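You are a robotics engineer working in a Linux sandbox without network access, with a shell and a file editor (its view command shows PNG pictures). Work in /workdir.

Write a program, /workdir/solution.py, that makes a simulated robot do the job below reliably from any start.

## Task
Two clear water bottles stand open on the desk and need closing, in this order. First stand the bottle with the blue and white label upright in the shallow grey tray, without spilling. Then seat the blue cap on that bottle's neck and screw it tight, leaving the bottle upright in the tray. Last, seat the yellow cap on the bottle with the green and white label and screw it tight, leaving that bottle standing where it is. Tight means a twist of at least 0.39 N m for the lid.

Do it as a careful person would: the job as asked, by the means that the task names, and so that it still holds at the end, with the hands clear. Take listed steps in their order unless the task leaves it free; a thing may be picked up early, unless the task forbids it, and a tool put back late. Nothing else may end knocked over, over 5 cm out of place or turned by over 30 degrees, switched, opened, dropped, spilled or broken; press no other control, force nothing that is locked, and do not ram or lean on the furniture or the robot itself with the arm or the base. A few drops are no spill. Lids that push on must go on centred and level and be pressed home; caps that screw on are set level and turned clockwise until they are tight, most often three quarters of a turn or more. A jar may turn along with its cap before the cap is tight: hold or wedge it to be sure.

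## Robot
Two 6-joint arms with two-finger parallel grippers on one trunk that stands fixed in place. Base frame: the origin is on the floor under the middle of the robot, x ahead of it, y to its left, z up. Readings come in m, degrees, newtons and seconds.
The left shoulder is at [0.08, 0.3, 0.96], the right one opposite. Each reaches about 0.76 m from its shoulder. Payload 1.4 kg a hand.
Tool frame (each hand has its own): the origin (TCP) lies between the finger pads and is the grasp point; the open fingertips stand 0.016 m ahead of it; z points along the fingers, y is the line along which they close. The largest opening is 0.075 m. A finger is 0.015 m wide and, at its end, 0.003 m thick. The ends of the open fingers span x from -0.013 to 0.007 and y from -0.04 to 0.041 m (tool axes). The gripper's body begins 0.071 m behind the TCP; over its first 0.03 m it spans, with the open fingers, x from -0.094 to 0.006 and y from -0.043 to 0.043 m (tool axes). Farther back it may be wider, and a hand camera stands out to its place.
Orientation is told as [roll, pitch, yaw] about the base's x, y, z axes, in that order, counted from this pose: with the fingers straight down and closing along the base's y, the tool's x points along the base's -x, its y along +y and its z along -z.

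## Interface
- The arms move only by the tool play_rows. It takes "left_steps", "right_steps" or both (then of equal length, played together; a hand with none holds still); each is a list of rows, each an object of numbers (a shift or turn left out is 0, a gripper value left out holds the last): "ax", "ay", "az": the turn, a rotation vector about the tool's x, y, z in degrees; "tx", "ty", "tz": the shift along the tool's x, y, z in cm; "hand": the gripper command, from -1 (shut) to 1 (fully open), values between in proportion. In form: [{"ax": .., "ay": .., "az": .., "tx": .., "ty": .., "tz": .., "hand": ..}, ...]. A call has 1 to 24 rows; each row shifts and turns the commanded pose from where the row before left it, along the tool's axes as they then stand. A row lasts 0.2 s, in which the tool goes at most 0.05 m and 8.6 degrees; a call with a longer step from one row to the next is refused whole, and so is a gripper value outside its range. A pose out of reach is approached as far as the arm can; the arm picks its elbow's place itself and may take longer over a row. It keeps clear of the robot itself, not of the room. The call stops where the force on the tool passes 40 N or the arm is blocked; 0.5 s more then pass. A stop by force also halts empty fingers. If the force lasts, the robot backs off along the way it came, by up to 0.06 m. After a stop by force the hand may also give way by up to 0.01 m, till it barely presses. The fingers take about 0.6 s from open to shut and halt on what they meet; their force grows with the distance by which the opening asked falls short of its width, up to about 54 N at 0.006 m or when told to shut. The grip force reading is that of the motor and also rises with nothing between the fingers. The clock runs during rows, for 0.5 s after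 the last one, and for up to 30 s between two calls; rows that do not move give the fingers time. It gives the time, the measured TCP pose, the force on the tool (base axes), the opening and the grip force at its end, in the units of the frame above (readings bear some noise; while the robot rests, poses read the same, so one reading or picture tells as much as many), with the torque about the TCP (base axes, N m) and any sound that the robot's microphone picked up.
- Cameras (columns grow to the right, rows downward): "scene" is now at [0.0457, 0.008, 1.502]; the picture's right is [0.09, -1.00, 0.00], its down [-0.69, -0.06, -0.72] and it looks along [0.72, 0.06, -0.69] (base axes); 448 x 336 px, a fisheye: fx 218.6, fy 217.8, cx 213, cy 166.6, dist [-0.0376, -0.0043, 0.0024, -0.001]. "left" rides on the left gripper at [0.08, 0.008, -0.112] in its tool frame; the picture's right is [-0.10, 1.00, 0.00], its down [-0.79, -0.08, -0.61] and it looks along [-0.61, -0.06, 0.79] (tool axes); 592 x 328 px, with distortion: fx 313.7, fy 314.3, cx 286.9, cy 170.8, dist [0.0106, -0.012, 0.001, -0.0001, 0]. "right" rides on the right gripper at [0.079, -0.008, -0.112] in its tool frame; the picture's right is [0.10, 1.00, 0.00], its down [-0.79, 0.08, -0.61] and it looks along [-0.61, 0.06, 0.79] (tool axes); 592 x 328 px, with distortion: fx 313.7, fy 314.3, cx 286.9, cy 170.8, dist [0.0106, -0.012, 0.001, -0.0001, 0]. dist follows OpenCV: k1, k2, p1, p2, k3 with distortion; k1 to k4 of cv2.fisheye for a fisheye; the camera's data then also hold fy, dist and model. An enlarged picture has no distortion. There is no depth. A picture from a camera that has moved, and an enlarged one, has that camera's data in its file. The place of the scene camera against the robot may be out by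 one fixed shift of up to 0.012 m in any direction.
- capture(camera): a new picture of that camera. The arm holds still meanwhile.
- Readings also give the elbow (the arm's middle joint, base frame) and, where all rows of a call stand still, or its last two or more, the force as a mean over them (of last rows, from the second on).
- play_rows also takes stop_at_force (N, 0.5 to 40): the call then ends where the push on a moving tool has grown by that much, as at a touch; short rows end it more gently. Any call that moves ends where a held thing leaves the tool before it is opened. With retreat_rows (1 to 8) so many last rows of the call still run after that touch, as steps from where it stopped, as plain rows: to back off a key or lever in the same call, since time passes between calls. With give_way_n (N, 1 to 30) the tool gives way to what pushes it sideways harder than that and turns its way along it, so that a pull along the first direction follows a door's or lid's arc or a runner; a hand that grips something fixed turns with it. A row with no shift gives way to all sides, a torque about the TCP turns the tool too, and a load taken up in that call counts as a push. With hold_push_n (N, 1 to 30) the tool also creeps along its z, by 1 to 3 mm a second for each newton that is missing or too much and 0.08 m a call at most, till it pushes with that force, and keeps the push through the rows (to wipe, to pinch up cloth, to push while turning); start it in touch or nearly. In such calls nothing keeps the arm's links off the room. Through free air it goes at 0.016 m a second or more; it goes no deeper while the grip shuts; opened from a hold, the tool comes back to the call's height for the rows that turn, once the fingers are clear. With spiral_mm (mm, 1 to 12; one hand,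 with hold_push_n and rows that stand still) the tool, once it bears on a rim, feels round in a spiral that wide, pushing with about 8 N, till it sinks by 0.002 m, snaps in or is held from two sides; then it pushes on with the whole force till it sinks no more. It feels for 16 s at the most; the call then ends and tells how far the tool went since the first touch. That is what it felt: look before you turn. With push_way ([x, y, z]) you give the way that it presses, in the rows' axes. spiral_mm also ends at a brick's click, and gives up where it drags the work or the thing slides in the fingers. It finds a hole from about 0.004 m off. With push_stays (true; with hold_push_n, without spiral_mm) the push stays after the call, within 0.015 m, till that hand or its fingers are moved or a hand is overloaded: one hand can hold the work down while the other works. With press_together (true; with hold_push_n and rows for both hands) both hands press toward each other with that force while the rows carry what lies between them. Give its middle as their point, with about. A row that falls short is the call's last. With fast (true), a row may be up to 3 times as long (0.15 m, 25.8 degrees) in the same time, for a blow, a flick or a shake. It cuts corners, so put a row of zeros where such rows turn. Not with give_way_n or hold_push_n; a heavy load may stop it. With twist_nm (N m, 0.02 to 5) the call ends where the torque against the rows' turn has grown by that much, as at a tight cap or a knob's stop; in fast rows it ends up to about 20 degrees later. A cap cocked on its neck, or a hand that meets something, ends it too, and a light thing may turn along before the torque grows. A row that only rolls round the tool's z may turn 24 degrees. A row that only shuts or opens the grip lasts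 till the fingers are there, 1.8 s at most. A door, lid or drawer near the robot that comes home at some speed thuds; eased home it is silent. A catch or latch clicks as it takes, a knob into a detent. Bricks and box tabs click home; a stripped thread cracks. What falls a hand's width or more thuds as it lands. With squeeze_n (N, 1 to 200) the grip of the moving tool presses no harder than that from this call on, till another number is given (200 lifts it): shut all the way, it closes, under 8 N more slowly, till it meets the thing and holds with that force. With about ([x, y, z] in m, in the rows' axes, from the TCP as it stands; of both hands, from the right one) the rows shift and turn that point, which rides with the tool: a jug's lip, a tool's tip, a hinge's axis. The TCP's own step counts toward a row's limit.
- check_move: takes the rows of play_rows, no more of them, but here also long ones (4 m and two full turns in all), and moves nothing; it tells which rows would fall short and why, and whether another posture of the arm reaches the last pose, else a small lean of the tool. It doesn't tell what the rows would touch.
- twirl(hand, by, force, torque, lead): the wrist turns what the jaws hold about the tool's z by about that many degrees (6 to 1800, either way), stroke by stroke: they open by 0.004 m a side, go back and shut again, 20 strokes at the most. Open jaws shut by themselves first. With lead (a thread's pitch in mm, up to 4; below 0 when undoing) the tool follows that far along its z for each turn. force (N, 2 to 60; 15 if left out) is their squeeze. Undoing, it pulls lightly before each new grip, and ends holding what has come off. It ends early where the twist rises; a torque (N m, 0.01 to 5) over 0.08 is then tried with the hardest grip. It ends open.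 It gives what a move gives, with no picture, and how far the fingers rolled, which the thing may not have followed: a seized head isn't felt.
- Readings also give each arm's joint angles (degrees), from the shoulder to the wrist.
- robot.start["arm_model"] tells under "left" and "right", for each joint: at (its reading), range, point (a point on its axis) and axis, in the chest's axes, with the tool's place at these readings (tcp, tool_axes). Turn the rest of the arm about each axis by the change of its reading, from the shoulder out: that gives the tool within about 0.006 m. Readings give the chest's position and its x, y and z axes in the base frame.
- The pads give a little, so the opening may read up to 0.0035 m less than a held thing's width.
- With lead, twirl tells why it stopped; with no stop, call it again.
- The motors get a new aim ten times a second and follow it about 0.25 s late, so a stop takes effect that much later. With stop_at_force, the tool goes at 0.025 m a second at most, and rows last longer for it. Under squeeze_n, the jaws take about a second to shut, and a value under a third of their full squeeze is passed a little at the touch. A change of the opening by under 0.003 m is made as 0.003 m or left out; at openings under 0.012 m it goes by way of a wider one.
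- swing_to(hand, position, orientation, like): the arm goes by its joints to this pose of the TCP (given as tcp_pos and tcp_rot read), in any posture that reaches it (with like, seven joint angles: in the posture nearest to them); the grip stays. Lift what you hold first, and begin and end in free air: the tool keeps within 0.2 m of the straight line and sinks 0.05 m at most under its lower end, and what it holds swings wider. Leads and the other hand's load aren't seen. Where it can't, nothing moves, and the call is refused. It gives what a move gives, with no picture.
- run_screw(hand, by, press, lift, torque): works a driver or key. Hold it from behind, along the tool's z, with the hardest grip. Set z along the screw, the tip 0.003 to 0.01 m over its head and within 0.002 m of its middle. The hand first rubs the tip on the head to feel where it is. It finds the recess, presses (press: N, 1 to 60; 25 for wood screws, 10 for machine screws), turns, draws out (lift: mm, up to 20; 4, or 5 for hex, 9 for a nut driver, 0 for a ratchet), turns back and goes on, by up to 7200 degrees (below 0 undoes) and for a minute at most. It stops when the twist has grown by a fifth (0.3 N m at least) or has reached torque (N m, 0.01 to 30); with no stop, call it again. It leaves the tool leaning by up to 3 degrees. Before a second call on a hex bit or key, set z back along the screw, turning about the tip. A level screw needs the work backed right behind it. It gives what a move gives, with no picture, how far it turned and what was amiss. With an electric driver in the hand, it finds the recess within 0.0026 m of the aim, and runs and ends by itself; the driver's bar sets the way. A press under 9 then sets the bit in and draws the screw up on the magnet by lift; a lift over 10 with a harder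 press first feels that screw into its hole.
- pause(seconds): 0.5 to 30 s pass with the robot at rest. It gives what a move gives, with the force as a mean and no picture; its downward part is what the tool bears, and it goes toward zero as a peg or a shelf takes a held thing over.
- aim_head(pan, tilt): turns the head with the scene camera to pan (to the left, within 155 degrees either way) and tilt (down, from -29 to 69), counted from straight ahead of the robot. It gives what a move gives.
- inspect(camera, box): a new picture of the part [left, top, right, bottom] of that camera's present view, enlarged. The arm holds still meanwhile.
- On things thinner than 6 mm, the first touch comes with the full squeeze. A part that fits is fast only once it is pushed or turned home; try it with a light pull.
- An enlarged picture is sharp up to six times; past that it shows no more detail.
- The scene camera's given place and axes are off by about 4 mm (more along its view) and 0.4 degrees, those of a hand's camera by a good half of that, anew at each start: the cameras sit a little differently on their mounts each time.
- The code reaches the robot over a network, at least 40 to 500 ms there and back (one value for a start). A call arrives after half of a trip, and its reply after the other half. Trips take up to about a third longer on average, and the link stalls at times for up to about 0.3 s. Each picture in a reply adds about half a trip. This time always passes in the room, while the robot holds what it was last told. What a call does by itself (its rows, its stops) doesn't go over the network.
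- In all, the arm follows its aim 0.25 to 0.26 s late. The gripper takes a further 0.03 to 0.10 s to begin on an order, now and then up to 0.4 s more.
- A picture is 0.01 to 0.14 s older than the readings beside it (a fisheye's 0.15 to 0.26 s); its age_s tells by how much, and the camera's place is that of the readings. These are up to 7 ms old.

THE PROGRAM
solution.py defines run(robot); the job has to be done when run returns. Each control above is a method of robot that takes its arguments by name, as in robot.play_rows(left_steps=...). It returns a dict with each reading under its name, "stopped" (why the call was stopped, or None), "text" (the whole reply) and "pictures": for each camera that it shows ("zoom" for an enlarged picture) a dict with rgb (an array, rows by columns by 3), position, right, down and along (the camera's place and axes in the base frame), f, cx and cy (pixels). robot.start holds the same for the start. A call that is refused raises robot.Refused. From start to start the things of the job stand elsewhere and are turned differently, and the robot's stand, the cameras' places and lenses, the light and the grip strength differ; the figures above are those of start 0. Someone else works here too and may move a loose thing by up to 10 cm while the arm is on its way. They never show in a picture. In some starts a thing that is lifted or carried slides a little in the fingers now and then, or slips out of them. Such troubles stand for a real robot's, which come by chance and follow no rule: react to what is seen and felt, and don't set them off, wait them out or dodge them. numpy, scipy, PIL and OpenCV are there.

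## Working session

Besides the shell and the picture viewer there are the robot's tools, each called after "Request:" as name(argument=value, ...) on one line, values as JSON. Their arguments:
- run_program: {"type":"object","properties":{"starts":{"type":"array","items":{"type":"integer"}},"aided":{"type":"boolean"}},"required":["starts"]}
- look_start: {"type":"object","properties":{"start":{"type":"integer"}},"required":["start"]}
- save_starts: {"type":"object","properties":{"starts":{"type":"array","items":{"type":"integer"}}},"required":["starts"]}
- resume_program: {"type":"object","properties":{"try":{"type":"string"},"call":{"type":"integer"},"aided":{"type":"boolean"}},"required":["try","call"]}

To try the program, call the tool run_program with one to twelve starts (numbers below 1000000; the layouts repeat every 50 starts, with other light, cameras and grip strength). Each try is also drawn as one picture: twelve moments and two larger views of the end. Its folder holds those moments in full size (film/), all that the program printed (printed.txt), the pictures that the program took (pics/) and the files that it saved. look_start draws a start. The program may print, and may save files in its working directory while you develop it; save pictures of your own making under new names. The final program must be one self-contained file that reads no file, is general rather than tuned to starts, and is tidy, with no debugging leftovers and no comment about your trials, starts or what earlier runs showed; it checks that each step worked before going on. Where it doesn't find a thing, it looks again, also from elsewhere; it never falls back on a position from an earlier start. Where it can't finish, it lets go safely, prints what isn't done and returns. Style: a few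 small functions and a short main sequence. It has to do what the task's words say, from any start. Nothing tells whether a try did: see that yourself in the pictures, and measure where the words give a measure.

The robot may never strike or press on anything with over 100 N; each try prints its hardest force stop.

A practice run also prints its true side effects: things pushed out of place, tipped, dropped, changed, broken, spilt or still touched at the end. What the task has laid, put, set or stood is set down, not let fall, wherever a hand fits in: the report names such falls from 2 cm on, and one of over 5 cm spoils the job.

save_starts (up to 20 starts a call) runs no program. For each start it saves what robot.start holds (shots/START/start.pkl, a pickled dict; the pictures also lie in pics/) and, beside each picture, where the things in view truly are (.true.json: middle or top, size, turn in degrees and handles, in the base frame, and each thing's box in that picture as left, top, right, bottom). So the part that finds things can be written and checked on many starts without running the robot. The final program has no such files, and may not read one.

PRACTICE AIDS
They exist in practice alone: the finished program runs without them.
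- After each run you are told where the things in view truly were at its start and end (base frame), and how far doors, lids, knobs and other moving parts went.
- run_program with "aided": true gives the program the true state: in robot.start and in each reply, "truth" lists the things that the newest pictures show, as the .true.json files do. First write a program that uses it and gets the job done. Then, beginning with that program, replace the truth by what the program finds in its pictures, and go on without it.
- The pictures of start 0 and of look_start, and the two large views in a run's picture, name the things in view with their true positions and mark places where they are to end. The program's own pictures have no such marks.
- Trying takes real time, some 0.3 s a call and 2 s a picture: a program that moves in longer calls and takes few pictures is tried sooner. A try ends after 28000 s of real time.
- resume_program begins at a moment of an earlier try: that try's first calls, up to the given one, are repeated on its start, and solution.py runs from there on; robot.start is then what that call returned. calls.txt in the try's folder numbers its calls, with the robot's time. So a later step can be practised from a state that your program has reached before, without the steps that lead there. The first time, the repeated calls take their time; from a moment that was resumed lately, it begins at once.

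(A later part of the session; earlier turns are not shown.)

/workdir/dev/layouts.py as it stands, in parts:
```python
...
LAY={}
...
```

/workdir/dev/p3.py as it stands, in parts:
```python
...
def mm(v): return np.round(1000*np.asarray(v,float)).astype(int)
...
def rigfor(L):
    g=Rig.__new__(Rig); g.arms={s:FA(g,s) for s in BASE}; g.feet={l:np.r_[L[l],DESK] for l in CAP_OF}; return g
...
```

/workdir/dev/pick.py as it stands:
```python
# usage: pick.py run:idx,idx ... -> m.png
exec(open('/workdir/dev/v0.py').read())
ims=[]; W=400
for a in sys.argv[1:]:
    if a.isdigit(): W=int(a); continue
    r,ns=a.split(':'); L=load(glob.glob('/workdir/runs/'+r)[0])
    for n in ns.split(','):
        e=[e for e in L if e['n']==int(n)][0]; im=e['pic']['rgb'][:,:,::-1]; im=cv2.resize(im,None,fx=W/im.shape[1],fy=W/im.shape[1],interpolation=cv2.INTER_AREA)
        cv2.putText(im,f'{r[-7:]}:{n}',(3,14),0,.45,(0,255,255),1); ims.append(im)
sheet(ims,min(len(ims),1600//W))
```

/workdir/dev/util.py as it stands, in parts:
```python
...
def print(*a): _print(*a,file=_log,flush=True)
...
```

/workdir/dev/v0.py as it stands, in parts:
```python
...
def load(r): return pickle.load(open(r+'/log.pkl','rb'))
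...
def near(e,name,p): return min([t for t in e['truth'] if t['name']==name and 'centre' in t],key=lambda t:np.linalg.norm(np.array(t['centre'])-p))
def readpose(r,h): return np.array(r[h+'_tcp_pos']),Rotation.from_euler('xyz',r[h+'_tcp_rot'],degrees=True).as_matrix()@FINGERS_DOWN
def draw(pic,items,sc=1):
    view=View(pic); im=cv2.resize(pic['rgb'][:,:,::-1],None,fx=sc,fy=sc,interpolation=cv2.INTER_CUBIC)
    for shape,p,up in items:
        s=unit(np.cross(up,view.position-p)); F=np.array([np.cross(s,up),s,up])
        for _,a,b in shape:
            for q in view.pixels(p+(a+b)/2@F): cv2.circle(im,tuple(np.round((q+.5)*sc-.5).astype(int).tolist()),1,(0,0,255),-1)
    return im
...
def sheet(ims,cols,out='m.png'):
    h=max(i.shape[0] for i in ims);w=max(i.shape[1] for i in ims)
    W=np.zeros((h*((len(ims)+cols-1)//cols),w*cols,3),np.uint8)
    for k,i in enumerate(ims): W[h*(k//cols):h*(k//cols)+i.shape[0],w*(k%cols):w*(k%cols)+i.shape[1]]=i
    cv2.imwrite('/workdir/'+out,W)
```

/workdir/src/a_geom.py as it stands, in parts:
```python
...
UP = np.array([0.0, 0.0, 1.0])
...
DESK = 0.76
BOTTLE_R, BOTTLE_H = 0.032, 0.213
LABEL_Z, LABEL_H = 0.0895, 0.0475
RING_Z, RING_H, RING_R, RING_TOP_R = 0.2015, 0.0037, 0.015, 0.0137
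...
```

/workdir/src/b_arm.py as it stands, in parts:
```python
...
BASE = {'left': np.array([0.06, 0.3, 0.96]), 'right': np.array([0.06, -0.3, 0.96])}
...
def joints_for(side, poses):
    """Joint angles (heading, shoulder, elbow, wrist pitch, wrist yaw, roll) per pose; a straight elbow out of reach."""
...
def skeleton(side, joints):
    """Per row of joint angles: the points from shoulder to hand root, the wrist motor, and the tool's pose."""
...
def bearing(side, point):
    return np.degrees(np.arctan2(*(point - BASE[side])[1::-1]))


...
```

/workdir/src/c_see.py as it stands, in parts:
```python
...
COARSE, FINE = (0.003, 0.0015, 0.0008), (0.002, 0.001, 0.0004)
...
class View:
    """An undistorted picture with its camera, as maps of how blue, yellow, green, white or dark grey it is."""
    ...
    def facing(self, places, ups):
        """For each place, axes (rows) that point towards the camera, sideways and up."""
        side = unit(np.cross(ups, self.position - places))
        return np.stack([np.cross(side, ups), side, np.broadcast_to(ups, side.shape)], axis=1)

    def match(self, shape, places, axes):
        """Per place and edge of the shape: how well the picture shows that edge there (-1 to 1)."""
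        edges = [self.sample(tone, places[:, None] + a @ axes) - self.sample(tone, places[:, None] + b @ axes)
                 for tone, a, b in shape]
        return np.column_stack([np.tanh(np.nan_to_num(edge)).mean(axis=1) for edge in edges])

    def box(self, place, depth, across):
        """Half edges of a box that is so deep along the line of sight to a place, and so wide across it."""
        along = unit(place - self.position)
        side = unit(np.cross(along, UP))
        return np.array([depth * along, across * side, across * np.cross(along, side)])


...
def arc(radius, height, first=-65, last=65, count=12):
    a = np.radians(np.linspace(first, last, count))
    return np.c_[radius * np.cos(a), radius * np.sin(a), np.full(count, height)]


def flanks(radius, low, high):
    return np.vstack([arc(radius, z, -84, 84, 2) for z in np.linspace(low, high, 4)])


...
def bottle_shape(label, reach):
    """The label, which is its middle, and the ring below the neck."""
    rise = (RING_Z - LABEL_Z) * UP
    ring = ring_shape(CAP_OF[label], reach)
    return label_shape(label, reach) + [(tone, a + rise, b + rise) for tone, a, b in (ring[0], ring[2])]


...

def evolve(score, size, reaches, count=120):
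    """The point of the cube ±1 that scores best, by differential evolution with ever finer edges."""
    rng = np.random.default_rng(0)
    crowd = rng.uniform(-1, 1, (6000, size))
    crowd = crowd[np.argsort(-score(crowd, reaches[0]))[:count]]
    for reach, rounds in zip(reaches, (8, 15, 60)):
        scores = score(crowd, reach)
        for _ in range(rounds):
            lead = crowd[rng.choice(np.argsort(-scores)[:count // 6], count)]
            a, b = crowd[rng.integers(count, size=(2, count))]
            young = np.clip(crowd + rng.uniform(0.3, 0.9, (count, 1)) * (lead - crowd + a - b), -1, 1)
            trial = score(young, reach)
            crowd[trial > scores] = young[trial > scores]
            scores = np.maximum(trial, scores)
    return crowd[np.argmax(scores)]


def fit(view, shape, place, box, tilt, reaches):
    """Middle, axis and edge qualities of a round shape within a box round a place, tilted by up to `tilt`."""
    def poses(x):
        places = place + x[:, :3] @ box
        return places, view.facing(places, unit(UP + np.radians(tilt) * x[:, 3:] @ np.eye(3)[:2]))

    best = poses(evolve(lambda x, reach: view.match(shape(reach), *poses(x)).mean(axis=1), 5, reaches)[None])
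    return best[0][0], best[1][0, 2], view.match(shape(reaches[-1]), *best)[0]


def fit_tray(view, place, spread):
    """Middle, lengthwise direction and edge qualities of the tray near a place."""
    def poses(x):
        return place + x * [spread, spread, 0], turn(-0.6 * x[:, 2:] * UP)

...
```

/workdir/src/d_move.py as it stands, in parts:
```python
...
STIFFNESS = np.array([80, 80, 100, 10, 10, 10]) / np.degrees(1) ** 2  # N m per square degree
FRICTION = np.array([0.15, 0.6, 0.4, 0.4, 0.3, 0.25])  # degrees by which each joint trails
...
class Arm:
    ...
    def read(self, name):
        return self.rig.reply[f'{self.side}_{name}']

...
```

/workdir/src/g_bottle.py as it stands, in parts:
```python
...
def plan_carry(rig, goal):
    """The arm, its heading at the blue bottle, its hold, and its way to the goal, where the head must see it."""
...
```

```bash
cd /workdir && for s in 0 2 5 3; do echo "=== $s"; sed -n '/carry plan/,$p' runs/022_start$s/log.txt | grep -v '^    reach' | sed 's/ tray \[0.*//; s/ off .*//' | cut -c1-170 ; done
```

```text
=== 0
carry plan 0.0471 right 0.0 (75, 0.1) [2.9 9.3 0. ]
  see bottle [19] [-15.2  -2.3  14.4] [-1.6 -3.4] [0.53 0.76 0.51 0.26 0.34] tool [-29.6   6.4  83.3]
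  see label [22] [-0.4 -1.1  0.6] [1.6 0.7] [0.71 0.81 0.46] tool [-0.2 -0.6 45. ]
  see label [27] [-1.4  1.  -0.1] [2.4 1.3] [0.66 0.51 0.58] tool [10.4  1.7  2.2]
gripped lag [-2.2  1.9 -7.3] [-0.4  0.7  0.3] miss [-1.4  0.9  0.6] F [-1.9, -2.2, 1.8] 0.0623 27.0
  PEEK bottle-tray [ 76. 249. 101.] tilt 0 [0.76, 0.973]
  see label [30] [-1.4  1.   0.1] [2.2 1.3] [0.67 0.52 0.57] tool [10.2  1.7  2.2]
harder lag [-2.2  1.7 -7.2] [-0.4  0.7  0.3] miss [-1.4  0.7  0.7] F [-1.8, -2.3, 1.8] 0.062 52.9
  PEEK bottle-tray [ 76. 249. 101.] tilt 0 [0.76, 0.973]
  see label [33] [-1.2  0.9 -0.3] [2.3 1.3] [0.67 0.54 0.66] tool [10.6  1.4  2.3]
borne lag [ 9.2 10.8 45.2] [ 4.8 -6.3  0.3] miss [-2.   0.4 -2.1] F [-3.8, -2.7, -2.6] 0.062 53.9
  PEEK bottle-tray [ 76. 250. 101.] tilt 0 [0.76, 0.973]
  see label [36] [-0.5  1.3  0.7] [0.8 0.3] [0.7  0.57 0.67] tool [9.4 1.4 2.8]
lifted lag [10.  10.1 68.4] [ 5.9 -7.8  0.1] miss [-1.2 -0.3  0.2] F [3.9, 3.2, -8.0] 0.062 53.3
  PEEK bottle-tray [ 75. 251. 120.] tilt 0 [0.78, 0.993]
  see label [39] [-0.9  1.   0.3] [1.2 1.3] [0.68 0.54 0.69] tool [9.9 1.5 2.7]
carried lag [11.4  6.4 62.7] [ 4.9 -8.5  0.2] miss [-0.1  0.4  4.8] F [5.5, 3.4, -7.4] 0.062 53.2
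  PEEK bottle-tray [ 53. 191. 117.] tilt 1 [0.776, 0.99]
  see label [42] [-1.1  0.8  0.2] [1.6 1.3] [0.63 0.52 0.55] tool [10.   1.3  2.6]
carried lag [11.3  5.4 43.3] [ 1.7 -8.1  1. ] miss [0.8 2.3 3.6] F [5.1, 2.7, -6.6] 0.062 53.4
  PEEK bottle-tray [ 14.  68. 122.] tilt 3 [0.779, 0.997]
  see label [45] [-1.   1.   0.1] [1.3 1.9] [0.61 0.55 0.51] tool [10.   1.4  3. ]
carried lag [ 8.1  2.6 32.6] [ 0.7 -6.4  1.9] miss [0.3 0.8 3.5] F [3.7, 0.9, -6.9] 0.062 52.8
  PEEK bottle-tray [ -5.   9. 125.] tilt 4 [0.782, 1.0]
end clock 50.9 calls 47
=== 2
carry plan 0.045 right 60.0 (75, 0.1) [3.5 6.  0. ]
  see bottle [19] [-2.8 -5.4  1.9] [ 0.2 -2. ] [0.44 0.48 0.41 0.12 0.24] tool [-17.4   2.3  93.2]
  see label [23] [ 0.1 -1.6 -2.9] [-0.2  2.5] [0.54 0.54 0.45] tool [ 1.6  1.1 45.7]
  see label [30] [  3.1   4.1 -22.8] [9.9 0.9] [0.03 0.12 0.63] tool [30.9 -3.  13. ]
gripped lag [1.4 1.1 3. ] [-0.1 -0.5 -0.2] miss [1.3 0.7 3.5] F [-7.0, 0.6, 0.8] 0.0636 30.8
  PEEK bottle-tray [ 96. 157. 101.] tilt 0 [0.76, 0.973]
  see label [33] [ 4.3  7.9 -4.2] [ 0.4 13.9] [0.39 0.14 0.38] tool [12.  -3.7 11.8]
harder lag [1.4 1.  2.8] [-0.1 -0.5 -0.1] miss [1.3 0.6 3.3] F [-3.3, -1.6, -0.6] 0.0636 50.3
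  PEEK bottle-tray [ 96. 157. 101.] tilt 0 [0.76, 0.973]
  see label [36] [ 1.8 -0.3  4.6] [-0.9 -2. ] [0.34 0.16 0.36] tool [ 5.8 -1.9  1.4]
borne lag [ 6.8  5.4 30.9] [ 2.3 -4.9  1.7] miss [ 1.7 -0.1  2.2] F [6.6, -0.1, -5.6] 0.0636 50.9
  PEEK bottle-tray [ 96. 157. 101.] tilt 0 [0.76, 0.973]
  see label [39] [ 4.   8.5 -0. ] [-0.1  7.9] [0.45 0.08 0.39] tool [ 7.9 -3.3 11.3]
lifted lag [ 7.4  5.5 42.1] [ 2.4 -6.3  1.7] miss [-0.1 -0.4  0.6] F [-1.8, -0.1, -5.9] 0.0636 50.3
  PEEK bottle-tray [ 97. 158. 126.] tilt 0 [0.785, 0.999]
  see label [42] [ 6.5  9.6 -0.6] [2.7 6. ] [0.46 0.15 0.37] tool [ 7.9 -4.1 13.4]
carried lag [10.   1.2 33.7] [ 1.8 -6.1  1.3] miss [ 1.1  0.  -0.7] F [6.7, -0.1, -6.6] 0.0633 48.9
  PEEK bottle-tray [ 73. 118. 128.] tilt 1 [0.787, 1.001]
  see label [45] [ 1.8 -0.6 -1.7] [2.3 4.5] [0.54 0.31 0.65] tool [11.7 -1.9  3.6]
carried lag [11.7 -0.6 29.5] [ 0.2 -6.6  0.9] miss [ 0.8 -0.1 -1.7] F [6.8, -0.6, -7.8] 0.0633 49.5
  PEEK bottle-tray [ 29.  36. 132.] tilt 2 [0.79, 1.005]
  see label [48] [-1.3 -5.2 40.2] [ -5.  -12.2] [0.   0.08 0.82] tool [-27.4  -2.5 -12.4]
carried lag [10.5 -1.2 28. ] [-0.2 -6.6  0.5] miss [-0.8  0.4 -2.1] F [3.0, -0.2, -6.5] 0.0633 49.3
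  PEEK bottle-tray [  8.  -6. 133.] tilt 2 [0.792, 1.007]
end clock 52.6 calls 50
=== 5
carry plan 0.022 right 60.0 (75, 0.1) [3.3 7.3 0. ]
  see bottle [19] [-5.2  2.6 -7. ] [0.2 0.7] [0.49 0.55 0.29 0.17 0.12] tool [-10.1   6.4 104.2]
  see label [24] [0.2 2.5 3.4] [-0.1  0.5] [0.6  0.58 0.41] tool [-6.   0.2 47.4]
  see label [31] [0.8 1.6 0.6] [-1.1  1.1] [0.52 0.31 0.47] tool [ 9.2 -1.   4. ]
gripped lag [ 0.2  0.8 -2.6] [0.3 0.2 0.4] miss [1.2 0.3 0.4] F [-4.6, -2.2, 1.1] 0.0636 28.9
  PEEK bottle-tray [ 90. 195. 101.] tilt 0 [0.76, 0.973]
  see label [34] [0.7 0.9 0.6] [-1.3 -0.3] [0.52 0.22 0.48] tool [ 9.3 -0.8  3.4]
harder lag [ 0.   1.  -2.6] [0.3 0.2 0.4] miss [1.  0.5 0.4] F [-4.2, -1.9, 1.5] 0.0636 49.9
  PEEK bottle-tray [ 90. 195. 101.] tilt 0 [0.76, 0.973]
  see label [37] [1.1 1.9 0.9] [-2.  -0.8] [0.43 0.29 0.44] tool [ 8.8 -1.3  4.2]
borne lag [ 3.4  6.4 23.9] [ 3.7 -3.3  2.1] miss [-0.3 -0.9 -2. ] F [-5.2, -0.7, -3.1] 0.0636 49.7
  PEEK bottle-tray [ 91. 196. 101.] tilt 0 [0.761, 0.974]
  see label [40] [2.7 5.7 9.7] [ 1.4 -0.7] [0.5  0.06 0.35] tool [-0.4 -3.4  5.4]
lifted lag [ 3.9  5.2 24. ] [ 2.9 -3.2  1.5] miss [ -0.3  -2.3 -17.9] F [-5.4, -1.3, -0.5] 0.0625 49.5
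  PEEK bottle-tray [ 91. 196. 101.] tilt 1 [0.76, 0.974]
end clock 48.0 calls 41
=== 3
carry plan 0.0476 right 0.0 (75, 0.1) [3.4 6.8 0. ]
  see bottle [19] [ 13.9  -0.2 -25.5] [3.5 0.4] [0.54 0.74 0.5  0.27 0.2 ] tool [  3.3  -6.7 117.3]
  see label [21] [ 2.2 -0.3  0.3] [0.1 0.7] [0.64 0.77 0.37] tool [-1.3 -1.9 48.5]
  see label [25] [-1.9  0.3 -0.7] [1.8 1.8] [0.62 0.44 0.64] tool [11.2  1.2  1.5]
gripped lag [-0.4  0.1 -6.5] [-0.3  0.7  0.3] miss [-0.8 -0.  -0.5] F [-2.5, -0.4, 1.2] 0.0619 27.7
  PEEK bottle-tray [ 95. 182. 101.] tilt 0 [0.76, 0.973]
  see label [28] [-2.   0.  -0.6] [2.1 1.5] [0.61 0.45 0.64] tool [11.1  1.1  1.2]
harder lag [-0.4  0.1 -6.4] [-0.3  0.6 -0. ] miss [-0.8 -0.  -0.4] F [-2.4, -0.8, 1.8] 0.0616 52.0
  PEEK bottle-tray [ 95. 182. 101.] tilt 0 [0.76, 0.973]
  see label [31] [-1.7  0.3 -0.9] [1.8 1.5] [0.62 0.42 0.63] tool [11.4  1.1  1.7]
borne lag [14.7  9.4 40.2] [ 3.9 -6.6  0.2] miss [-2.  -0.4 -2.3] F [-2.7, -0.9, -2.2] 0.0616 52.4
  PEEK bottle-tray [ 95. 182. 101.] tilt 0 [0.76, 0.973]
  see label [34] [-0.4  1.2  0.9] [-0.1  0.5] [0.67 0.46 0.48] tool [9.2 1.2 2.7]
lifted lag [16.3  9.6 61.1] [ 4.8 -8.   0.1] miss [-0.9 -0.5  0.2] F [-0.2, 0.3, -7.2] 0.0616 52.0
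  PEEK bottle-tray [ 95. 182. 122.] tilt 0 [0.781, 0.994]
  see label [37] [-1.1 -0.1 -0.2] [1.1 2.2] [0.64 0.47 0.66] tool [10.6  0.6  1.9]
carried lag [15.4  6.7 53.8] [ 3.8 -8.8  0.7] miss [ 0.5 -0.3  2. ] F [5.9, 2.9, -5.6] 0.0616 52.4
  PEEK bottle-tray [ 70. 136. 120.] tilt 1 [0.779, 0.993]
  see label [40] [ 23.  -11.7   3.7] [ 1.1 -6.8] [0.48 0.2  0.28] tool [  5.1 -25.4   6.6]
carried lag [12.5  4.3 34.9] [ 1.3 -7.1  1.2] miss [1.3 0.5 0.9] F [2.8, 0.4, -9.0] 0.0616 52.2
  PEEK bottle-tray [ 24.  43. 121.] tilt 2 [0.779, 0.995]
  see label [43] [-3.3 -2.7 -3.7] [3.6 5.7] [0.45 0.32 0.65] tool [14.7  1.4 -0.2]
carried lag [ 9.7  2.1 27.6] [ 1.1 -5.9  1.7] miss [ 1.2 -0.8  0.5] F [3.9, 1.3, -5.9] 0.0616 52.5
  PEEK bottle-tray [  2.  -1. 121.] tilt 3 [0.778, 0.995]
end clock 49.9 calls 45
```

```bash
cd /workdir && python3 dev/pick.py 022_start0:27,45 022_start2:30,48 022_start5:31,40 022_start3:25,40
```

```text
(no output)
```

View /workdir/m.png

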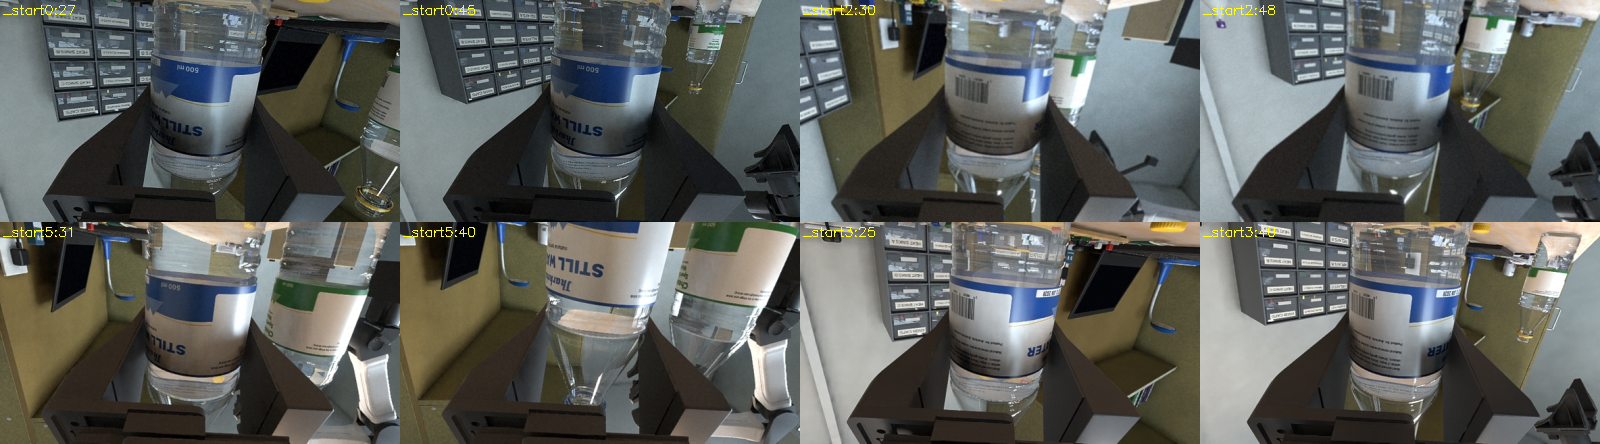

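```bash
cd /workdir && python3 - <<'E'
exec(open('/workdir/dev/v0.py').read())
for r in sorted(glob.glob('runs/0[012]*')):
  try: L=load(r)
  except Exception: continue
  out=[]
  for e in L:
    rd=e.get('read')
    if not rd or not e.get('truth'): continue
    for h in ('left','right'):
      if .055<rd[h+'_gripper_width']<.068 and rd[h+'_gripper_force']>10:
        p,ax=readpose(rd,h)
        try: b=near(e,'water bottle',p)
        except Exception: continue
        out.append(f"{rd[h+'_gripper_width']*1000:.1f}/{(b['yaw']-np.degrees(np.arctan2(ax[1,1],ax[0,1])))%360:.0f}/{1000*(p[2]-b['centre'][2]):.0f}")
  if out: print(r[5:],' '.join(out[:7]))
E
cat runs/022_start5/pics/*.true.json 2>/dev/null | head -c 600; ls shots/5
```

```text
007_start18 62.6/215/-6 62.6/215/-6 62.6/215/-6 62.6/215/-7 62.6/215/-7 62.6/215/-7 62.6/215/-7
008_start18 62.6/215/-7 62.4/216/-6 62.4/216/-6 62.4/216/-6 62.2/216/-6 62.2/215/-6 62.2/215/-6
009_start18 62.2/216/-6 62.1/216/-6 62.1/216/-6 62.1/216/-6 62.1/211/-6 61.8/211/-7 61.8/211/-7
012_start12 63.0/231/8
012_start5 62.5/234/-3 62.5/234/-3 62.5/234/-2 62.5/234/-2
012_start7 63.0/269/-20 63.0/269/-20 62.6/269/-19 62.6/269/-19
013_start1 63.6/241/-3 63.6/241/-3 63.6/242/-1 63.6/242/-1 63.6/240/-9 63.6/240/-9 63.6/242/-10
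013_start12 62.8/231/8 62.8/231/8
013_start7 63.3/270/-22 63.3/270/-22
014_start12 62.8/231/8 62.8/231/13 62.8/231/11 62.8/230/11 62.8/231/10 62.8/231/10 62.8/231/10
017_start1 60.5/25/2 60.5/25/2 60.5/25/2 60.5/25/2 60.4/25/2 60.4/25/2 60.4/25/3
017_start18 58.4/163/-6 58.2/163/-6 58.2/163/-6 58.2/163/-6 58.2/163/-6 58.2/163/-6 57.6/162/-6
018_start1 60.4/25/2 60.4/25/2 60.4/26/2 60.4/25/2 60.4/25/3 60.4/25/3 60.4/25/3
019_start1 60.4/25/2 60.4/25/2 60.4/25/2 60.5/25/2 60.5/25/2 60.5/27/3 60.5/27/3
020_start1 63.2/235/-2 62.6/232/-8 62.6/233/-8 62.6/233/-7 62.6/233/-8
020_start15 63.1/235/-6 63.1/234/-12 63.1/234/-13 63.7/358/25 63.7/358/25 63.7/358/25 63.7/358/25
021_start18 61.6/289/-16 61.6/288/-18 61.6/288/-19 61.6/288/-18 61.6/288/-19 61.6/288/-19 61.6/288/-20
021_start2 61.9/84/32 61.3/82/25 60.2/84/25 59.1/85/26 58.8/88/27 58.5/90/25 58.2/90/24
021_start21 63.5/271/1 63.5/272/-6 63.5/272/-5 63.5/271/-6 63.5/271/-5 63.5/271/-5 63.5/271/-6
021_start3 61.9/108/-23 61.6/105/-17 61.6/105/-16 61.6/105/-16 61.6/105/-16 61.6/105/-18 61.6/106/-19
021_start5 63.6/238/29 63.6/239/27 63.6/239/27 63.6/238/26 63.6/238/26 63.6/239/25 63.6/239/24
022_start0 62.3/228/2 62.3/228/2 62.0/228/2 62.0/228/2 62.0/228/5 62.0/228/5 62.0/227/7
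022_start2 63.6/87/-15 63.6/87/-15 63.6/87/-14 63.6/87/-14 63.6/87/-13 63.6/87/-13 63.6/87/-13
022_start3 61.9/108/-25 61.9/108/-25 61.6/109/-25 61.6/109/-25 61.6/109/-23 61.6/109/-23 61.6/109/-22
022_start5 63.6/240/-10 63.6/240/-10 63.6/240/-10 63.6/240/-10 63.6/240/-7 63.6/240/-7 62.5/232/32
pics
start.pkl
```

```bash
cd /workdir && cat > dev/v18.py <<'E'
exec(open('/workdir/dev/v0.py').read())
def held_shape(free, reach):
    low, high, rise = -LABEL_H / 2, LABEL_H / 2, (RING_Z - LABEL_Z) * UP
    span = (free * 10, free * 75)
    one = slice(int(free > 0), None, 2)
    return [('blue', arc(BOTTLE_R, low + reach, *span), arc(BOTTLE_R, low - reach, *span)),
            ('white', arc(BOTTLE_R, high - reach, *span), arc(BOTTLE_R, high + reach, *span)),
            ('white', flanks(BOTTLE_R - reach, -0.008, 0.012)[one], flanks(BOTTLE_R + reach, -0.008, 0.012)[one])]+bottle_shape('blue',reach)[3:]
ims=[]
for r in sorted(glob.glob('runs/02[0-9]*')):
    L=load(r)
    for e in L:
        if e['tag']=='over' or 'centre_over' in e['tag']:
            v=View(e['pic']); t=near(e,'grey battery tray',np.zeros(3)); b=near(e,'water bottle',np.array(t['centre']))
            if b['tilt']>8: continue
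            if 'label' not in e:
                e['tray']=np.array(t['centre'])*[1,1,0]+[0,-.004,DESK]; e['label']=np.array(b['centre'])+[0,-.004,-.017]; e['axes']=readpose(e['read'],'right')[1]
            seen,_,edges=fit_tray(v,e['tray'],.02)
            lab=e['label']; free=np.sign(v.facing(lab[None],UP)[0,1]@e['axes'][:,2])
            m,up,q=fit(v,partial(held_shape,free),lab,v.box(lab,.002,.02),7,COARSE)
            c=m+.017*up; tr=np.array(b['centre'])-t['centre']+[0,0,.006]
            print(r[5:],e['n'],'err vs first',(1000*(c-e['tray']-tr)).round(1),'vs seen',(1000*(c-seen-tr)).round(1)[:2],'up',np.degrees(up[:2]).round(1),b['tilt'],q.round(2),edges.round(2))
            ims.append(cv2.resize(draw(e['pic'],[(held_shape(free,.001),m,up)])[40:340,100:330],None,fx=.85,fy=.85))
sheet(ims[::2],8)
E
python3 dev/v18.py
```

```text
020_start1 28 err vs first [-1.9  1.6  0.9] vs seen [-3.5  1.3] up [-0.9 -1.5] 1 [0.17 0.37 0.42 0.76 0.46] [0.24 0.9  0.84 0.34]
020_start1 34 err vs first [-14.8   4.7 -10.2] vs seen [-16.6   4.1] up [ 6.5 -1. ] 6 [-0.    0.02  0.45  0.66  0.5 ] [0.08 0.9  0.85 0.4 ]
020_start15 28 err vs first [-3.8  0.5 -0.5] vs seen [-3.4  1.4] up [ 0.5 -1.3] 2 [0.23 0.36 0.5  0.79 0.6 ] [0.05 0.85 0.86 0.48]
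020_start15 31 err vs first [-3.7  0.9 -0.3] vs seen [-2.7  1.8] up [0.  0.1] 0 [0.23 0.3  0.51 0.78 0.59] [0.27 0.9  0.86 0.39]
021_start18 33 err vs first [-12.    3.5  -1.5] vs seen [-14.6   4.2] up [ 5.9 -0.6] 2 [0.01 0.01 0.69 0.72 0.6 ] [0.33 0.89 0.86 0.38]
021_start18 35 err vs first [-3.4  1.9  4.7] vs seen [-6.6  2.3] up [-2.9  0.7] 3 [0.13 0.2  0.49 0.71 0.45] [0.26 0.88 0.85 0.37]
021_start18 38 err vs first [-12.5   4.4  -1.5] vs seen [-15.2   5. ] up [ 6.4 -0.8] 2 [0.01 0.02 0.69 0.71 0.59] [0.28 0.89 0.85 0.37]
021_start18 41 err vs first [-3.3  1.6  5.1] vs seen [-5.6  2.4] up [-1.   1.2] 1 [0.13 0.21 0.57 0.76 0.53] [0.2  0.91 0.85 0.24]
021_start18 43 err vs first [2.4 7.7 5.2] vs seen [-6.2  2.2] up [-3.8  0.5] 3 [0.09 0.21 0.69 0.7  0.42] [0.13 0.9  0.86 0.21]
021_start18 45 err vs first [3.1 8.2 4.3] vs seen [-5.9  2.2] up [-2.7  0.5] 2 [0.11 0.21 0.72 0.71 0.42] [0.13 0.89 0.85 0.18]
021_start18 48 err vs first [5.8 7.4 0.6] vs seen [-3.   1.6] up [-0.6 -0.1] 0 [0.02 0.39 0.7  0.74 0.5 ] [0.09 0.88 0.86 0.26]
021_start2 65 err vs first [ -95.  -326.5  -23.2] vs seen [ -76.8 -306.5] up [6.9 0.2] 0 [0.   0.2  0.01 0.31 0.41] [ 0.42 -0.09  0.03  0.12]
021_start21 35 err vs first [ 0.1  0.8 -4.8] vs seen [-0.2  0.5] up [ 0.4 -2.1] 1 [0.19 0.32 0.31 0.72 0.4 ] [0.39 0.86 0.84 0.44]
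021_start21 37 err vs first [ 0.3  1.1 -4.3] vs seen [0.1 0.9] up [ 2.3 -2.4] 3 [0.22 0.34 0.47 0.72 0.43] [0.42 0.85 0.84 0.34]
021_start21 41 err vs first [-0.   1.3 -5. ] vs seen [-0.1  0.9] up [-0.4 -1.8] 1 [0.18 0.3  0.29 0.73 0.41] [0.38 0.85 0.84 0.45]
021_start21 46 err vs first [-0.4  1.4 -3.2] vs seen [-0.6  1.2] up [-0.2 -1.8] 1 [0.18 0.31 0.3  0.71 0.43] [0.2  0.86 0.84 0.44]
021_start21 48 err vs first [ 0.8  2.5 -3.6] vs seen [-0.4  1.1] up [-1.8 -1.4] 2 [0.17 0.28 0.52 0.69 0.4 ] [0.24 0.86 0.8  0.26]
021_start21 50 err vs first [ 1.5  2.1 -3.6] vs seen [0.  0.4] up [-1.7 -1.5] 2 [0.16 0.28 0.53 0.71 0.36] [0.25 0.86 0.83 0.26]
021_start21 53 err vs first [ 1.   4.9 -3.1] vs seen [-0.1  2.2] up [-0.6 -4.9] 4 [0.05 0.35 0.5  0.69 0.41] [0.31 0.85 0.85 0.1 ]
021_start3 33 err vs first [-6.7  4.   8.8] vs seen [-8.9  4.2] up [-2.1  3. ] 3 [0.2  0.2  0.54 0.74 0.57] [0.31 0.88 0.84 0.35]
021_start3 35 err vs first [-8.6  4.6  9.4] vs seen [-10.5   4.8] up [-0.1  2.8] 2 [0.21 0.22 0.56 0.77 0.6 ] [0.36 0.88 0.85 0.36]
021_start3 37 err vs first [-7.1  4.   9.5] vs seen [-9.3  4.3] up [-2.1  2.9] 3 [0.2  0.19 0.51 0.75 0.58] [0.33 0.88 0.85 0.35]
021_start3 43 err vs first [-6.7  4.  10.4] vs seen [-8.1  4.5] up [-1.5  2.9] 3 [0.21 0.19 0.61 0.74 0.56] [0.37 0.88 0.85 0.3 ]
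021_start3 45 err vs first [-12.7   6.6  -1.8] vs seen [-18.6   6.7] up [ 4.6 -2. ] 5 [0.   0.22 0.54 0.68 0.57] [0.27 0.89 0.85 0.36]
021_start3 47 err vs first [-11.2   6.6  -2.8] vs seen [-18.4   6.5] up [ 4.7 -2.1] 5 [0.   0.21 0.52 0.68 0.57] [0.23 0.89 0.85 0.36]
021_start3 50 err vs first [3.7 2.6 0.5] vs seen [-2.7  2.8] up [0.1 0.3] 0 [0.14 0.37 0.51 0.73 0.52] [0.26 0.89 0.86 0.2 ]
022_start0 47 err vs first [ 2.8 -0.5 -6.2] vs seen [ 1.6 -0.1] up [ 2.8 -3.7] 4 [0.32 0.46 0.35 0.77 0.54] [0.25 0.84 0.61 0.33]
022_start2 50 err vs first [-2.8  1.5  1. ] vs seen [-2.9  1.6] up [-1.9 -2.1] 2 [0.15 0.34 0.19 0.74 0.49] [0.51 0.86 0.83 0.61]
022_start3 45 err vs first [-4.3  3.3  4.9] vs seen [-6.7  3.9] up [-1.5  3.1] 3 [0.2  0.19 0.52 0.76 0.53] [0.39 0.89 0.85 0.37]
```

View /workdir/m.png

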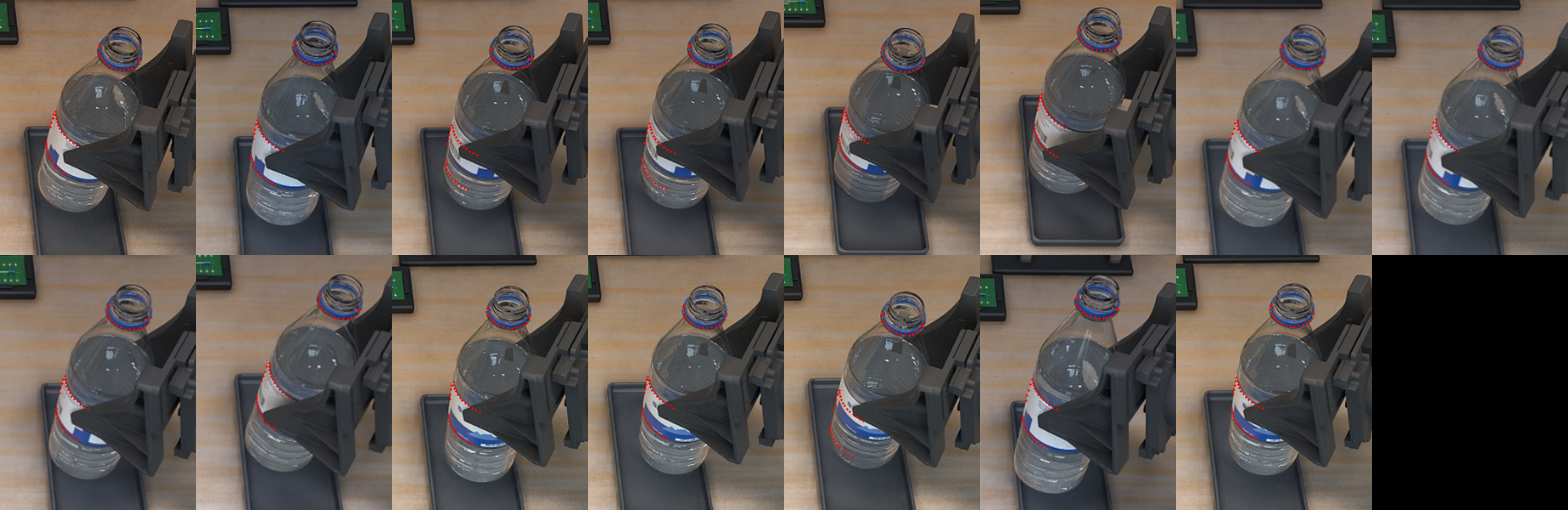

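```bash
cd /workdir && python3 - <<'E'
p='src/c_see.py'; s=open(p).read()
s=s.replace("""    best = poses(evolve(lambda x, reach: view.match(shape(reach), *poses(x)).mean(axis=1), 5, reaches)[None])
    return best[0][0], best[1][0, 2]""","""    best = poses(evolve(lambda x, reach: support(view.match(shape(reach), *poses(x))), 5, reaches)[None])
    return best[0][0], best[1][0, 2]""")
s=s.replace("""def evolve(score""","""def support(edges):
    \"\"\"One score per row of edge qualities, which prefers all edges fairly seen to a few well seen.\"\"\"
    return np.sqrt(np.maximum(edges + 0.03, 0)).mean(axis=1)


def evolve(score""")
open(p,'w').write(s)
E
python3 dev/v18.py | cut -c1-150 | awk '{print}' | grep -v start21; cat dev/p3.py dev/layouts.py
```

```text
020_start1 28 err vs first [-1.9  1.6  0.9] vs seen [-3.5  1.3] up [-0.9 -1.5] 1 [0.17 0.37 0.42 0.76 0.46] [0.24 0.9  0.84 0.34]
020_start1 34 err vs first [-14.8   4.7 -10.2] vs seen [-16.6   4.2] up [ 6.4 -1. ] 6 [-0.    0.02  0.45  0.64  0.52] [0.08 0.9  0.85 0.4 ]
020_start15 28 err vs first [-3.8  0.5 -0.5] vs seen [-3.4  1.4] up [ 0.5 -1.3] 2 [0.24 0.36 0.5  0.79 0.59] [0.05 0.85 0.86 0.48]
020_start15 31 err vs first [-3.7  0.9 -0.3] vs seen [-2.7  1.8] up [0.  0.1] 0 [0.23 0.3  0.51 0.79 0.58] [0.27 0.9  0.86 0.39]
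021_start18 33 err vs first [-4.2  1.7  5.4] vs seen [-6.8  2.4] up [-1.3  1.6] 2 [0.14 0.22 0.4  0.74 0.53] [0.33 0.89 0.86 0.38]
021_start18 35 err vs first [-3.4  1.8  4.7] vs seen [-6.6  2.3] up [-2.9  0.8] 3 [0.13 0.21 0.48 0.71 0.45] [0.26 0.88 0.85 0.37]
021_start18 38 err vs first [-4.6  2.5  5.7] vs seen [-7.3  3.1] up [-1.1  1.5] 2 [0.16 0.21 0.35 0.75 0.52] [0.28 0.89 0.85 0.37]
021_start18 41 err vs first [-3.4  1.6  5.1] vs seen [-5.6  2.3] up [-0.9  1.2] 1 [0.13 0.21 0.57 0.76 0.52] [0.2  0.91 0.85 0.24]
021_start18 43 err vs first [2.4 7.7 5.2] vs seen [-6.2  2.2] up [-3.8  0.5] 3 [0.09 0.21 0.69 0.7  0.42] [0.13 0.9  0.86 0.21]
021_start18 45 err vs first [3.1 8.2 4.2] vs seen [-5.9  2.2] up [-2.7  0.5] 2 [0.11 0.22 0.72 0.71 0.41] [0.13 0.89 0.85 0.18]
021_start18 48 err vs first [5.7 7.5 0.4] vs seen [-3.1  1.6] up [-0.4 -0.2] 0 [0.03 0.37 0.69 0.74 0.5 ] [0.09 0.88 0.86 0.26]
021_start2 65 err vs first [ -95.1 -326.5  -23.3] vs seen [ -76.9 -306.5] up [6.9 0.3] 0 [0.   0.2  0.01 0.3  0.41] [ 0.42 -0.09  0.03  0.12]
021_start3 33 err vs first [-6.7  4.   8.8] vs seen [-8.9  4.1] up [-2.1  3. ] 3 [0.2  0.2  0.54 0.74 0.57] [0.31 0.88 0.84 0.35]
021_start3 35 err vs first [-8.6  4.6  9.4] vs seen [-10.5   4.8] up [-0.1  2.8] 2 [0.21 0.23 0.55 0.78 0.6 ] [0.36 0.88 0.85 0.36]
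021_start3 37 err vs first [-7.1  4.   9.5] vs seen [-9.3  4.3] up [-2.1  2.9] 3 [0.2  0.19 0.5  0.75 0.58] [0.33 0.88 0.85 0.35]
021_start3 43 err vs first [-6.7  3.9 10.4] vs seen [-8.1  4.5] up [-1.5  2.9] 3 [0.21 0.2  0.59 0.74 0.56] [0.37 0.88 0.85 0.3 ]
021_start3 45 err vs first [-2.2  3.6  8.5] vs seen [-8.2  3.8] up [-5.4  1.3] 5 [0.16 0.21 0.54 0.71 0.5 ] [0.27 0.89 0.85 0.36]
021_start3 47 err vs first [-11.3   6.6  -2.9] vs seen [-18.5   6.5] up [ 4.7 -2.1] 5 [0.   0.22 0.52 0.67 0.58] [0.23 0.89 0.85 0.36]
021_start3 50 err vs first [3.7 2.5 0.5] vs seen [-2.7  2.8] up [0.1 0.3] 0 [0.14 0.37 0.51 0.73 0.52] [0.26 0.89 0.86 0.2 ]
022_start0 47 err vs first [ 2.8 -0.5 -6.2] vs seen [ 1.6 -0.1] up [ 2.8 -3.7] 4 [0.32 0.45 0.35 0.76 0.55] [0.25 0.84 0.61 0.33]
022_start2 50 err vs first [-2.8  1.5  1. ] vs seen [-2.9  1.6] up [-1.9 -2.1] 2 [0.15 0.34 0.19 0.73 0.49] [0.51 0.86 0.83 0.61]
022_start3 45 err vs first [-4.3  3.3  4.9] vs seen [-6.7  3.8] up [-1.5  3.1] 3 [0.2  0.2  0.52 0.76 0.54] [0.39 0.89 0.85 0.37]
exec(open('/workdir/dev/v0.py').read()); exec(open('/workdir/dev/layouts.py').read())
def log(*a): print('   ',*a,end='')
def mm(v): return np.round(1000*np.asarray(v,float)).astype(int)
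class FA:
    def __init__(s,rig,side): s.rig,s.side=rig,side; s.joints=PARK*([1]*6 if side=='left' else [-1,1,1,1,-1,-1])
    def read(s,n): return WIDE
def rigfor(L):
    g=Rig.__new__(Rig); g.arms={s:FA(g,s) for s in BASE}; g.feet={l:np.r_[L[l],DESK] for l in CAP_OF}; return g
if __name__=='__main__':
  for s,L in LAY.items():
    print(f'\n{s:2d}',end=''); t0=time.time()
    g=rigfor(L)
    try: plan_carry(g,np.r_[L['tray'],DESK])
    except Trouble as e: print(e,end='')
    g.feet['blue']=np.r_[L['tray'],DESK]
    for label,side,cap in (('blue','right','bcap'),('green','left','ycap')):
        g=rigfor(L); g.feet['blue']=np.r_[L['tray'],DESK]; a=g.arms[side]; c=np.r_[L[cap],DESK+.006]
        m,h,l=plan_pick(a,c,[LEAN]); a.joints=joints_for(side,[cap_pose(c,h,l,.06)])[0]; print('  pick',round(m,3),end='')
        try: plan_closing(a,label,np.array([.001,0,.013]))
        except Trouble as e: print(' NO ROOM',end='')
import json
LAY={}
for s in range(30):
    b=[];tray=None
    for c in ['scene','left','right']:
        for t in json.load(open(f'/workdir/shots/{s}/pics/000_{c}.true.json'))['things']:
            if t['name']=='water bottle' and t['centre'][:2] not in b: b.append(t['centre'][:2])
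            if t['name']=='grey battery tray' and 'top' in t: tray=t['top'][:2]
    b.sort(key=lambda p:p[1])
    LAY[s]=dict(blue=b[0],green=b[1],tray=tray,bcap=[tray[0]+.1,tray[1]-.08],ycap=[tray[0]+.1,tray[1]+.39])
```

```bash
cd /workdir && cat > dev/p4.py <<'E'
__name__='x'
exec(open('/workdir/dev/p3.py').read())
def log(*a): pass
def lag(side,pose,w=4.7):
    j=joints_for(side,[pose])[0]; h=skeleton(side,j+np.vstack([np.zeros(6),np.eye(6)]))[2][:,2]; g=h[1:]-h[0]
    return (w*g*g/STIFFNESS+np.abs(g)*FRICTION*1.4).sum()
for s,L in LAY.items():
    g=rigfor(L); a,h,hold,way=plan_carry(g,np.r_[L['tray'],DESK]); f=g.feet['blue']
    print(s,a.side,L['blue'],L['green'],L['tray'],round(h-bearing(a.side,f)),hold,'r',round(np.linalg.norm((f-BASE[a.side])[:2]),3),'lag',mm(lag(a.side,way[0])),mm(lag(a.side,way[-1])),'len',mm(np.linalg.norm(way[0][0]-way[-1][0])), 'green r',round(np.linalg.norm((g.feet['green']-BASE['right'])[:2]),3))
E
python3 dev/p4.py
```

```text
0 right [0.607, 0.088] [0.53, 0.276] [0.53, -0.16] 0 (75, 0.1) r 0.671 lag 73 41 len 260 green r 0.743
1 right [0.494, -0.066] [0.398, 0.071] [0.43, -0.16] 20 (75, 0.1) r 0.493 lag 50 32 len 114 green r 0.502
2 right [0.576, -0.053] [0.523, 0.037] [0.48, -0.21] 60 (75, 0.1) r 0.572 lag 43 35 len 184 green r 0.573
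3 right [0.575, 0.022] [0.453, 0.296] [0.48, -0.16] 0 (75, 0.1) r 0.607 lag 66 36 len 205 green r 0.714
4 right [0.633, 0.148] [0.505, 0.327] [0.48, -0.11] 0 (75, 0.1) r 0.727 lag 79 38 len 300 green r 0.769
5 right [0.519, 0.035] [0.422, 0.062] [0.43, -0.16] 60 (75, 0.1) r 0.568 lag 43 32 len 214 green r 0.512
6 right [0.442, -0.001] [0.393, 0.115] [0.38, -0.21] 25 (75, 0.1) r 0.485 lag 47 25 len 218 green r 0.532
7 right [0.505, 0.068] [0.457, 0.325] [0.43, -0.11] 0 (75, 0.1) r 0.577 lag 63 34 len 193 green r 0.74
8 right [0.535, -0.001] [0.428, 0.276] [0.43, -0.11] 0 (75, 0.1) r 0.561 lag 61 34 len 151 green r 0.684
9 right [0.552, 0.018] [0.414, 0.086] [0.38, -0.16] 20 (75, 0.1) r 0.586 lag 59 26 len 248 green r 0.524
10 right [0.528, 0.018] [0.409, 0.076] [0.43, -0.11] 35 (75, 0.1) r 0.566 lag 51 34 len 161 green r 0.513
11 right [0.481, -0.023] [0.433, 0.071] [0.43, -0.11] 50 (75, 0.1) r 0.504 lag 38 34 len 101 green r 0.526
12 right [0.53, 0.104] [0.41, 0.178] [0.43, -0.16] 15 (75, 0.1) r 0.62 lag 65 32 len 282 green r 0.592
13 left [0.512, -0.049] [0.355, 0.204] [0.38, -0.21] 0 (75, 0.1) r 0.571 lag 62 50 len 208 green r 0.584
14 right [0.459, 0.002] [0.377, 0.14] [0.43, -0.11] 20 (75, 0.1) r 0.5 lag 51 34 len 116 green r 0.542
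15 right [0.553, 0.033] [0.481, 0.178] [0.48, -0.11] 0 (75, 0.1) r 0.595 lag 64 38 len 161 green r 0.637
16 right [0.469, 0.127] [0.401, 0.251] [0.38, -0.16] 0 (75, 0.1) r 0.591 lag 64 26 len 300 green r 0.648
17 right [0.54, 0.011] [0.512, 0.148] [0.43, -0.16] 0 (75, 0.1) r 0.572 lag 62 32 len 203 green r 0.636
18 right [0.593, 0.069] [0.409, 0.14] [0.43, -0.16] 0 (75, 0.1) r 0.648 lag 70 32 len 281 green r 0.562
19 right [0.551, -0.043] [0.517, 0.146] [0.43, -0.16] 0 (75, 0.1) r 0.554 lag 60 32 len 168 green r 0.639
20 right [0.606, -0.034] [0.5, 0.018] [0.48, -0.21] 55 (75, 0.1) r 0.607 lag 48 35 len 216 green r 0.543
21 right [0.58, 0.105] [0.44, 0.163] [0.48, -0.16] 20 (75, 0.1) r 0.659 lag 68 36 len 283 green r 0.599
22 right [0.593, 0.037] [0.457, 0.13] [0.48, -0.16] 5 (75, 0.1) r 0.631 lag 68 36 len 227 green r 0.585
23 right [0.477, 0.015] [0.449, 0.147] [0.38, -0.11] 0 (75, 0.1) r 0.523 lag 57 30 len 158 green r 0.593
24 right [0.565, 0.019] [0.401, 0.19] [0.43, -0.16] 0 (75, 0.1) r 0.597 lag 65 32 len 224 green r 0.597
25 right [0.532, -0.059] [0.498, 0.084] [0.43, -0.16] 0 (75, 0.1) r 0.53 lag 58 32 len 144 green r 0.582
26 right [0.539, 0.113] [0.387, 0.245] [0.43, -0.11] 0 (75, 0.1) r 0.632 lag 68 34 len 248 green r 0.636
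27 right [0.512, -0.049] [0.482, 0.082] [0.43, -0.16] 10 (75, 0.1) r 0.517 lag 56 32 len 138 green r 0.569
28 right [0.585, 0.027] [0.469, 0.058] [0.48, -0.11] 55 (80, 0.11) r 0.619 lag 48 38 len 173 green r 0.544
29 right [0.555, 0.016] [0.465, 0.113] [0.38, -0.16] 15 (75, 0.1) r 0.587 lag 61 26 len 248 green r 0.578
```

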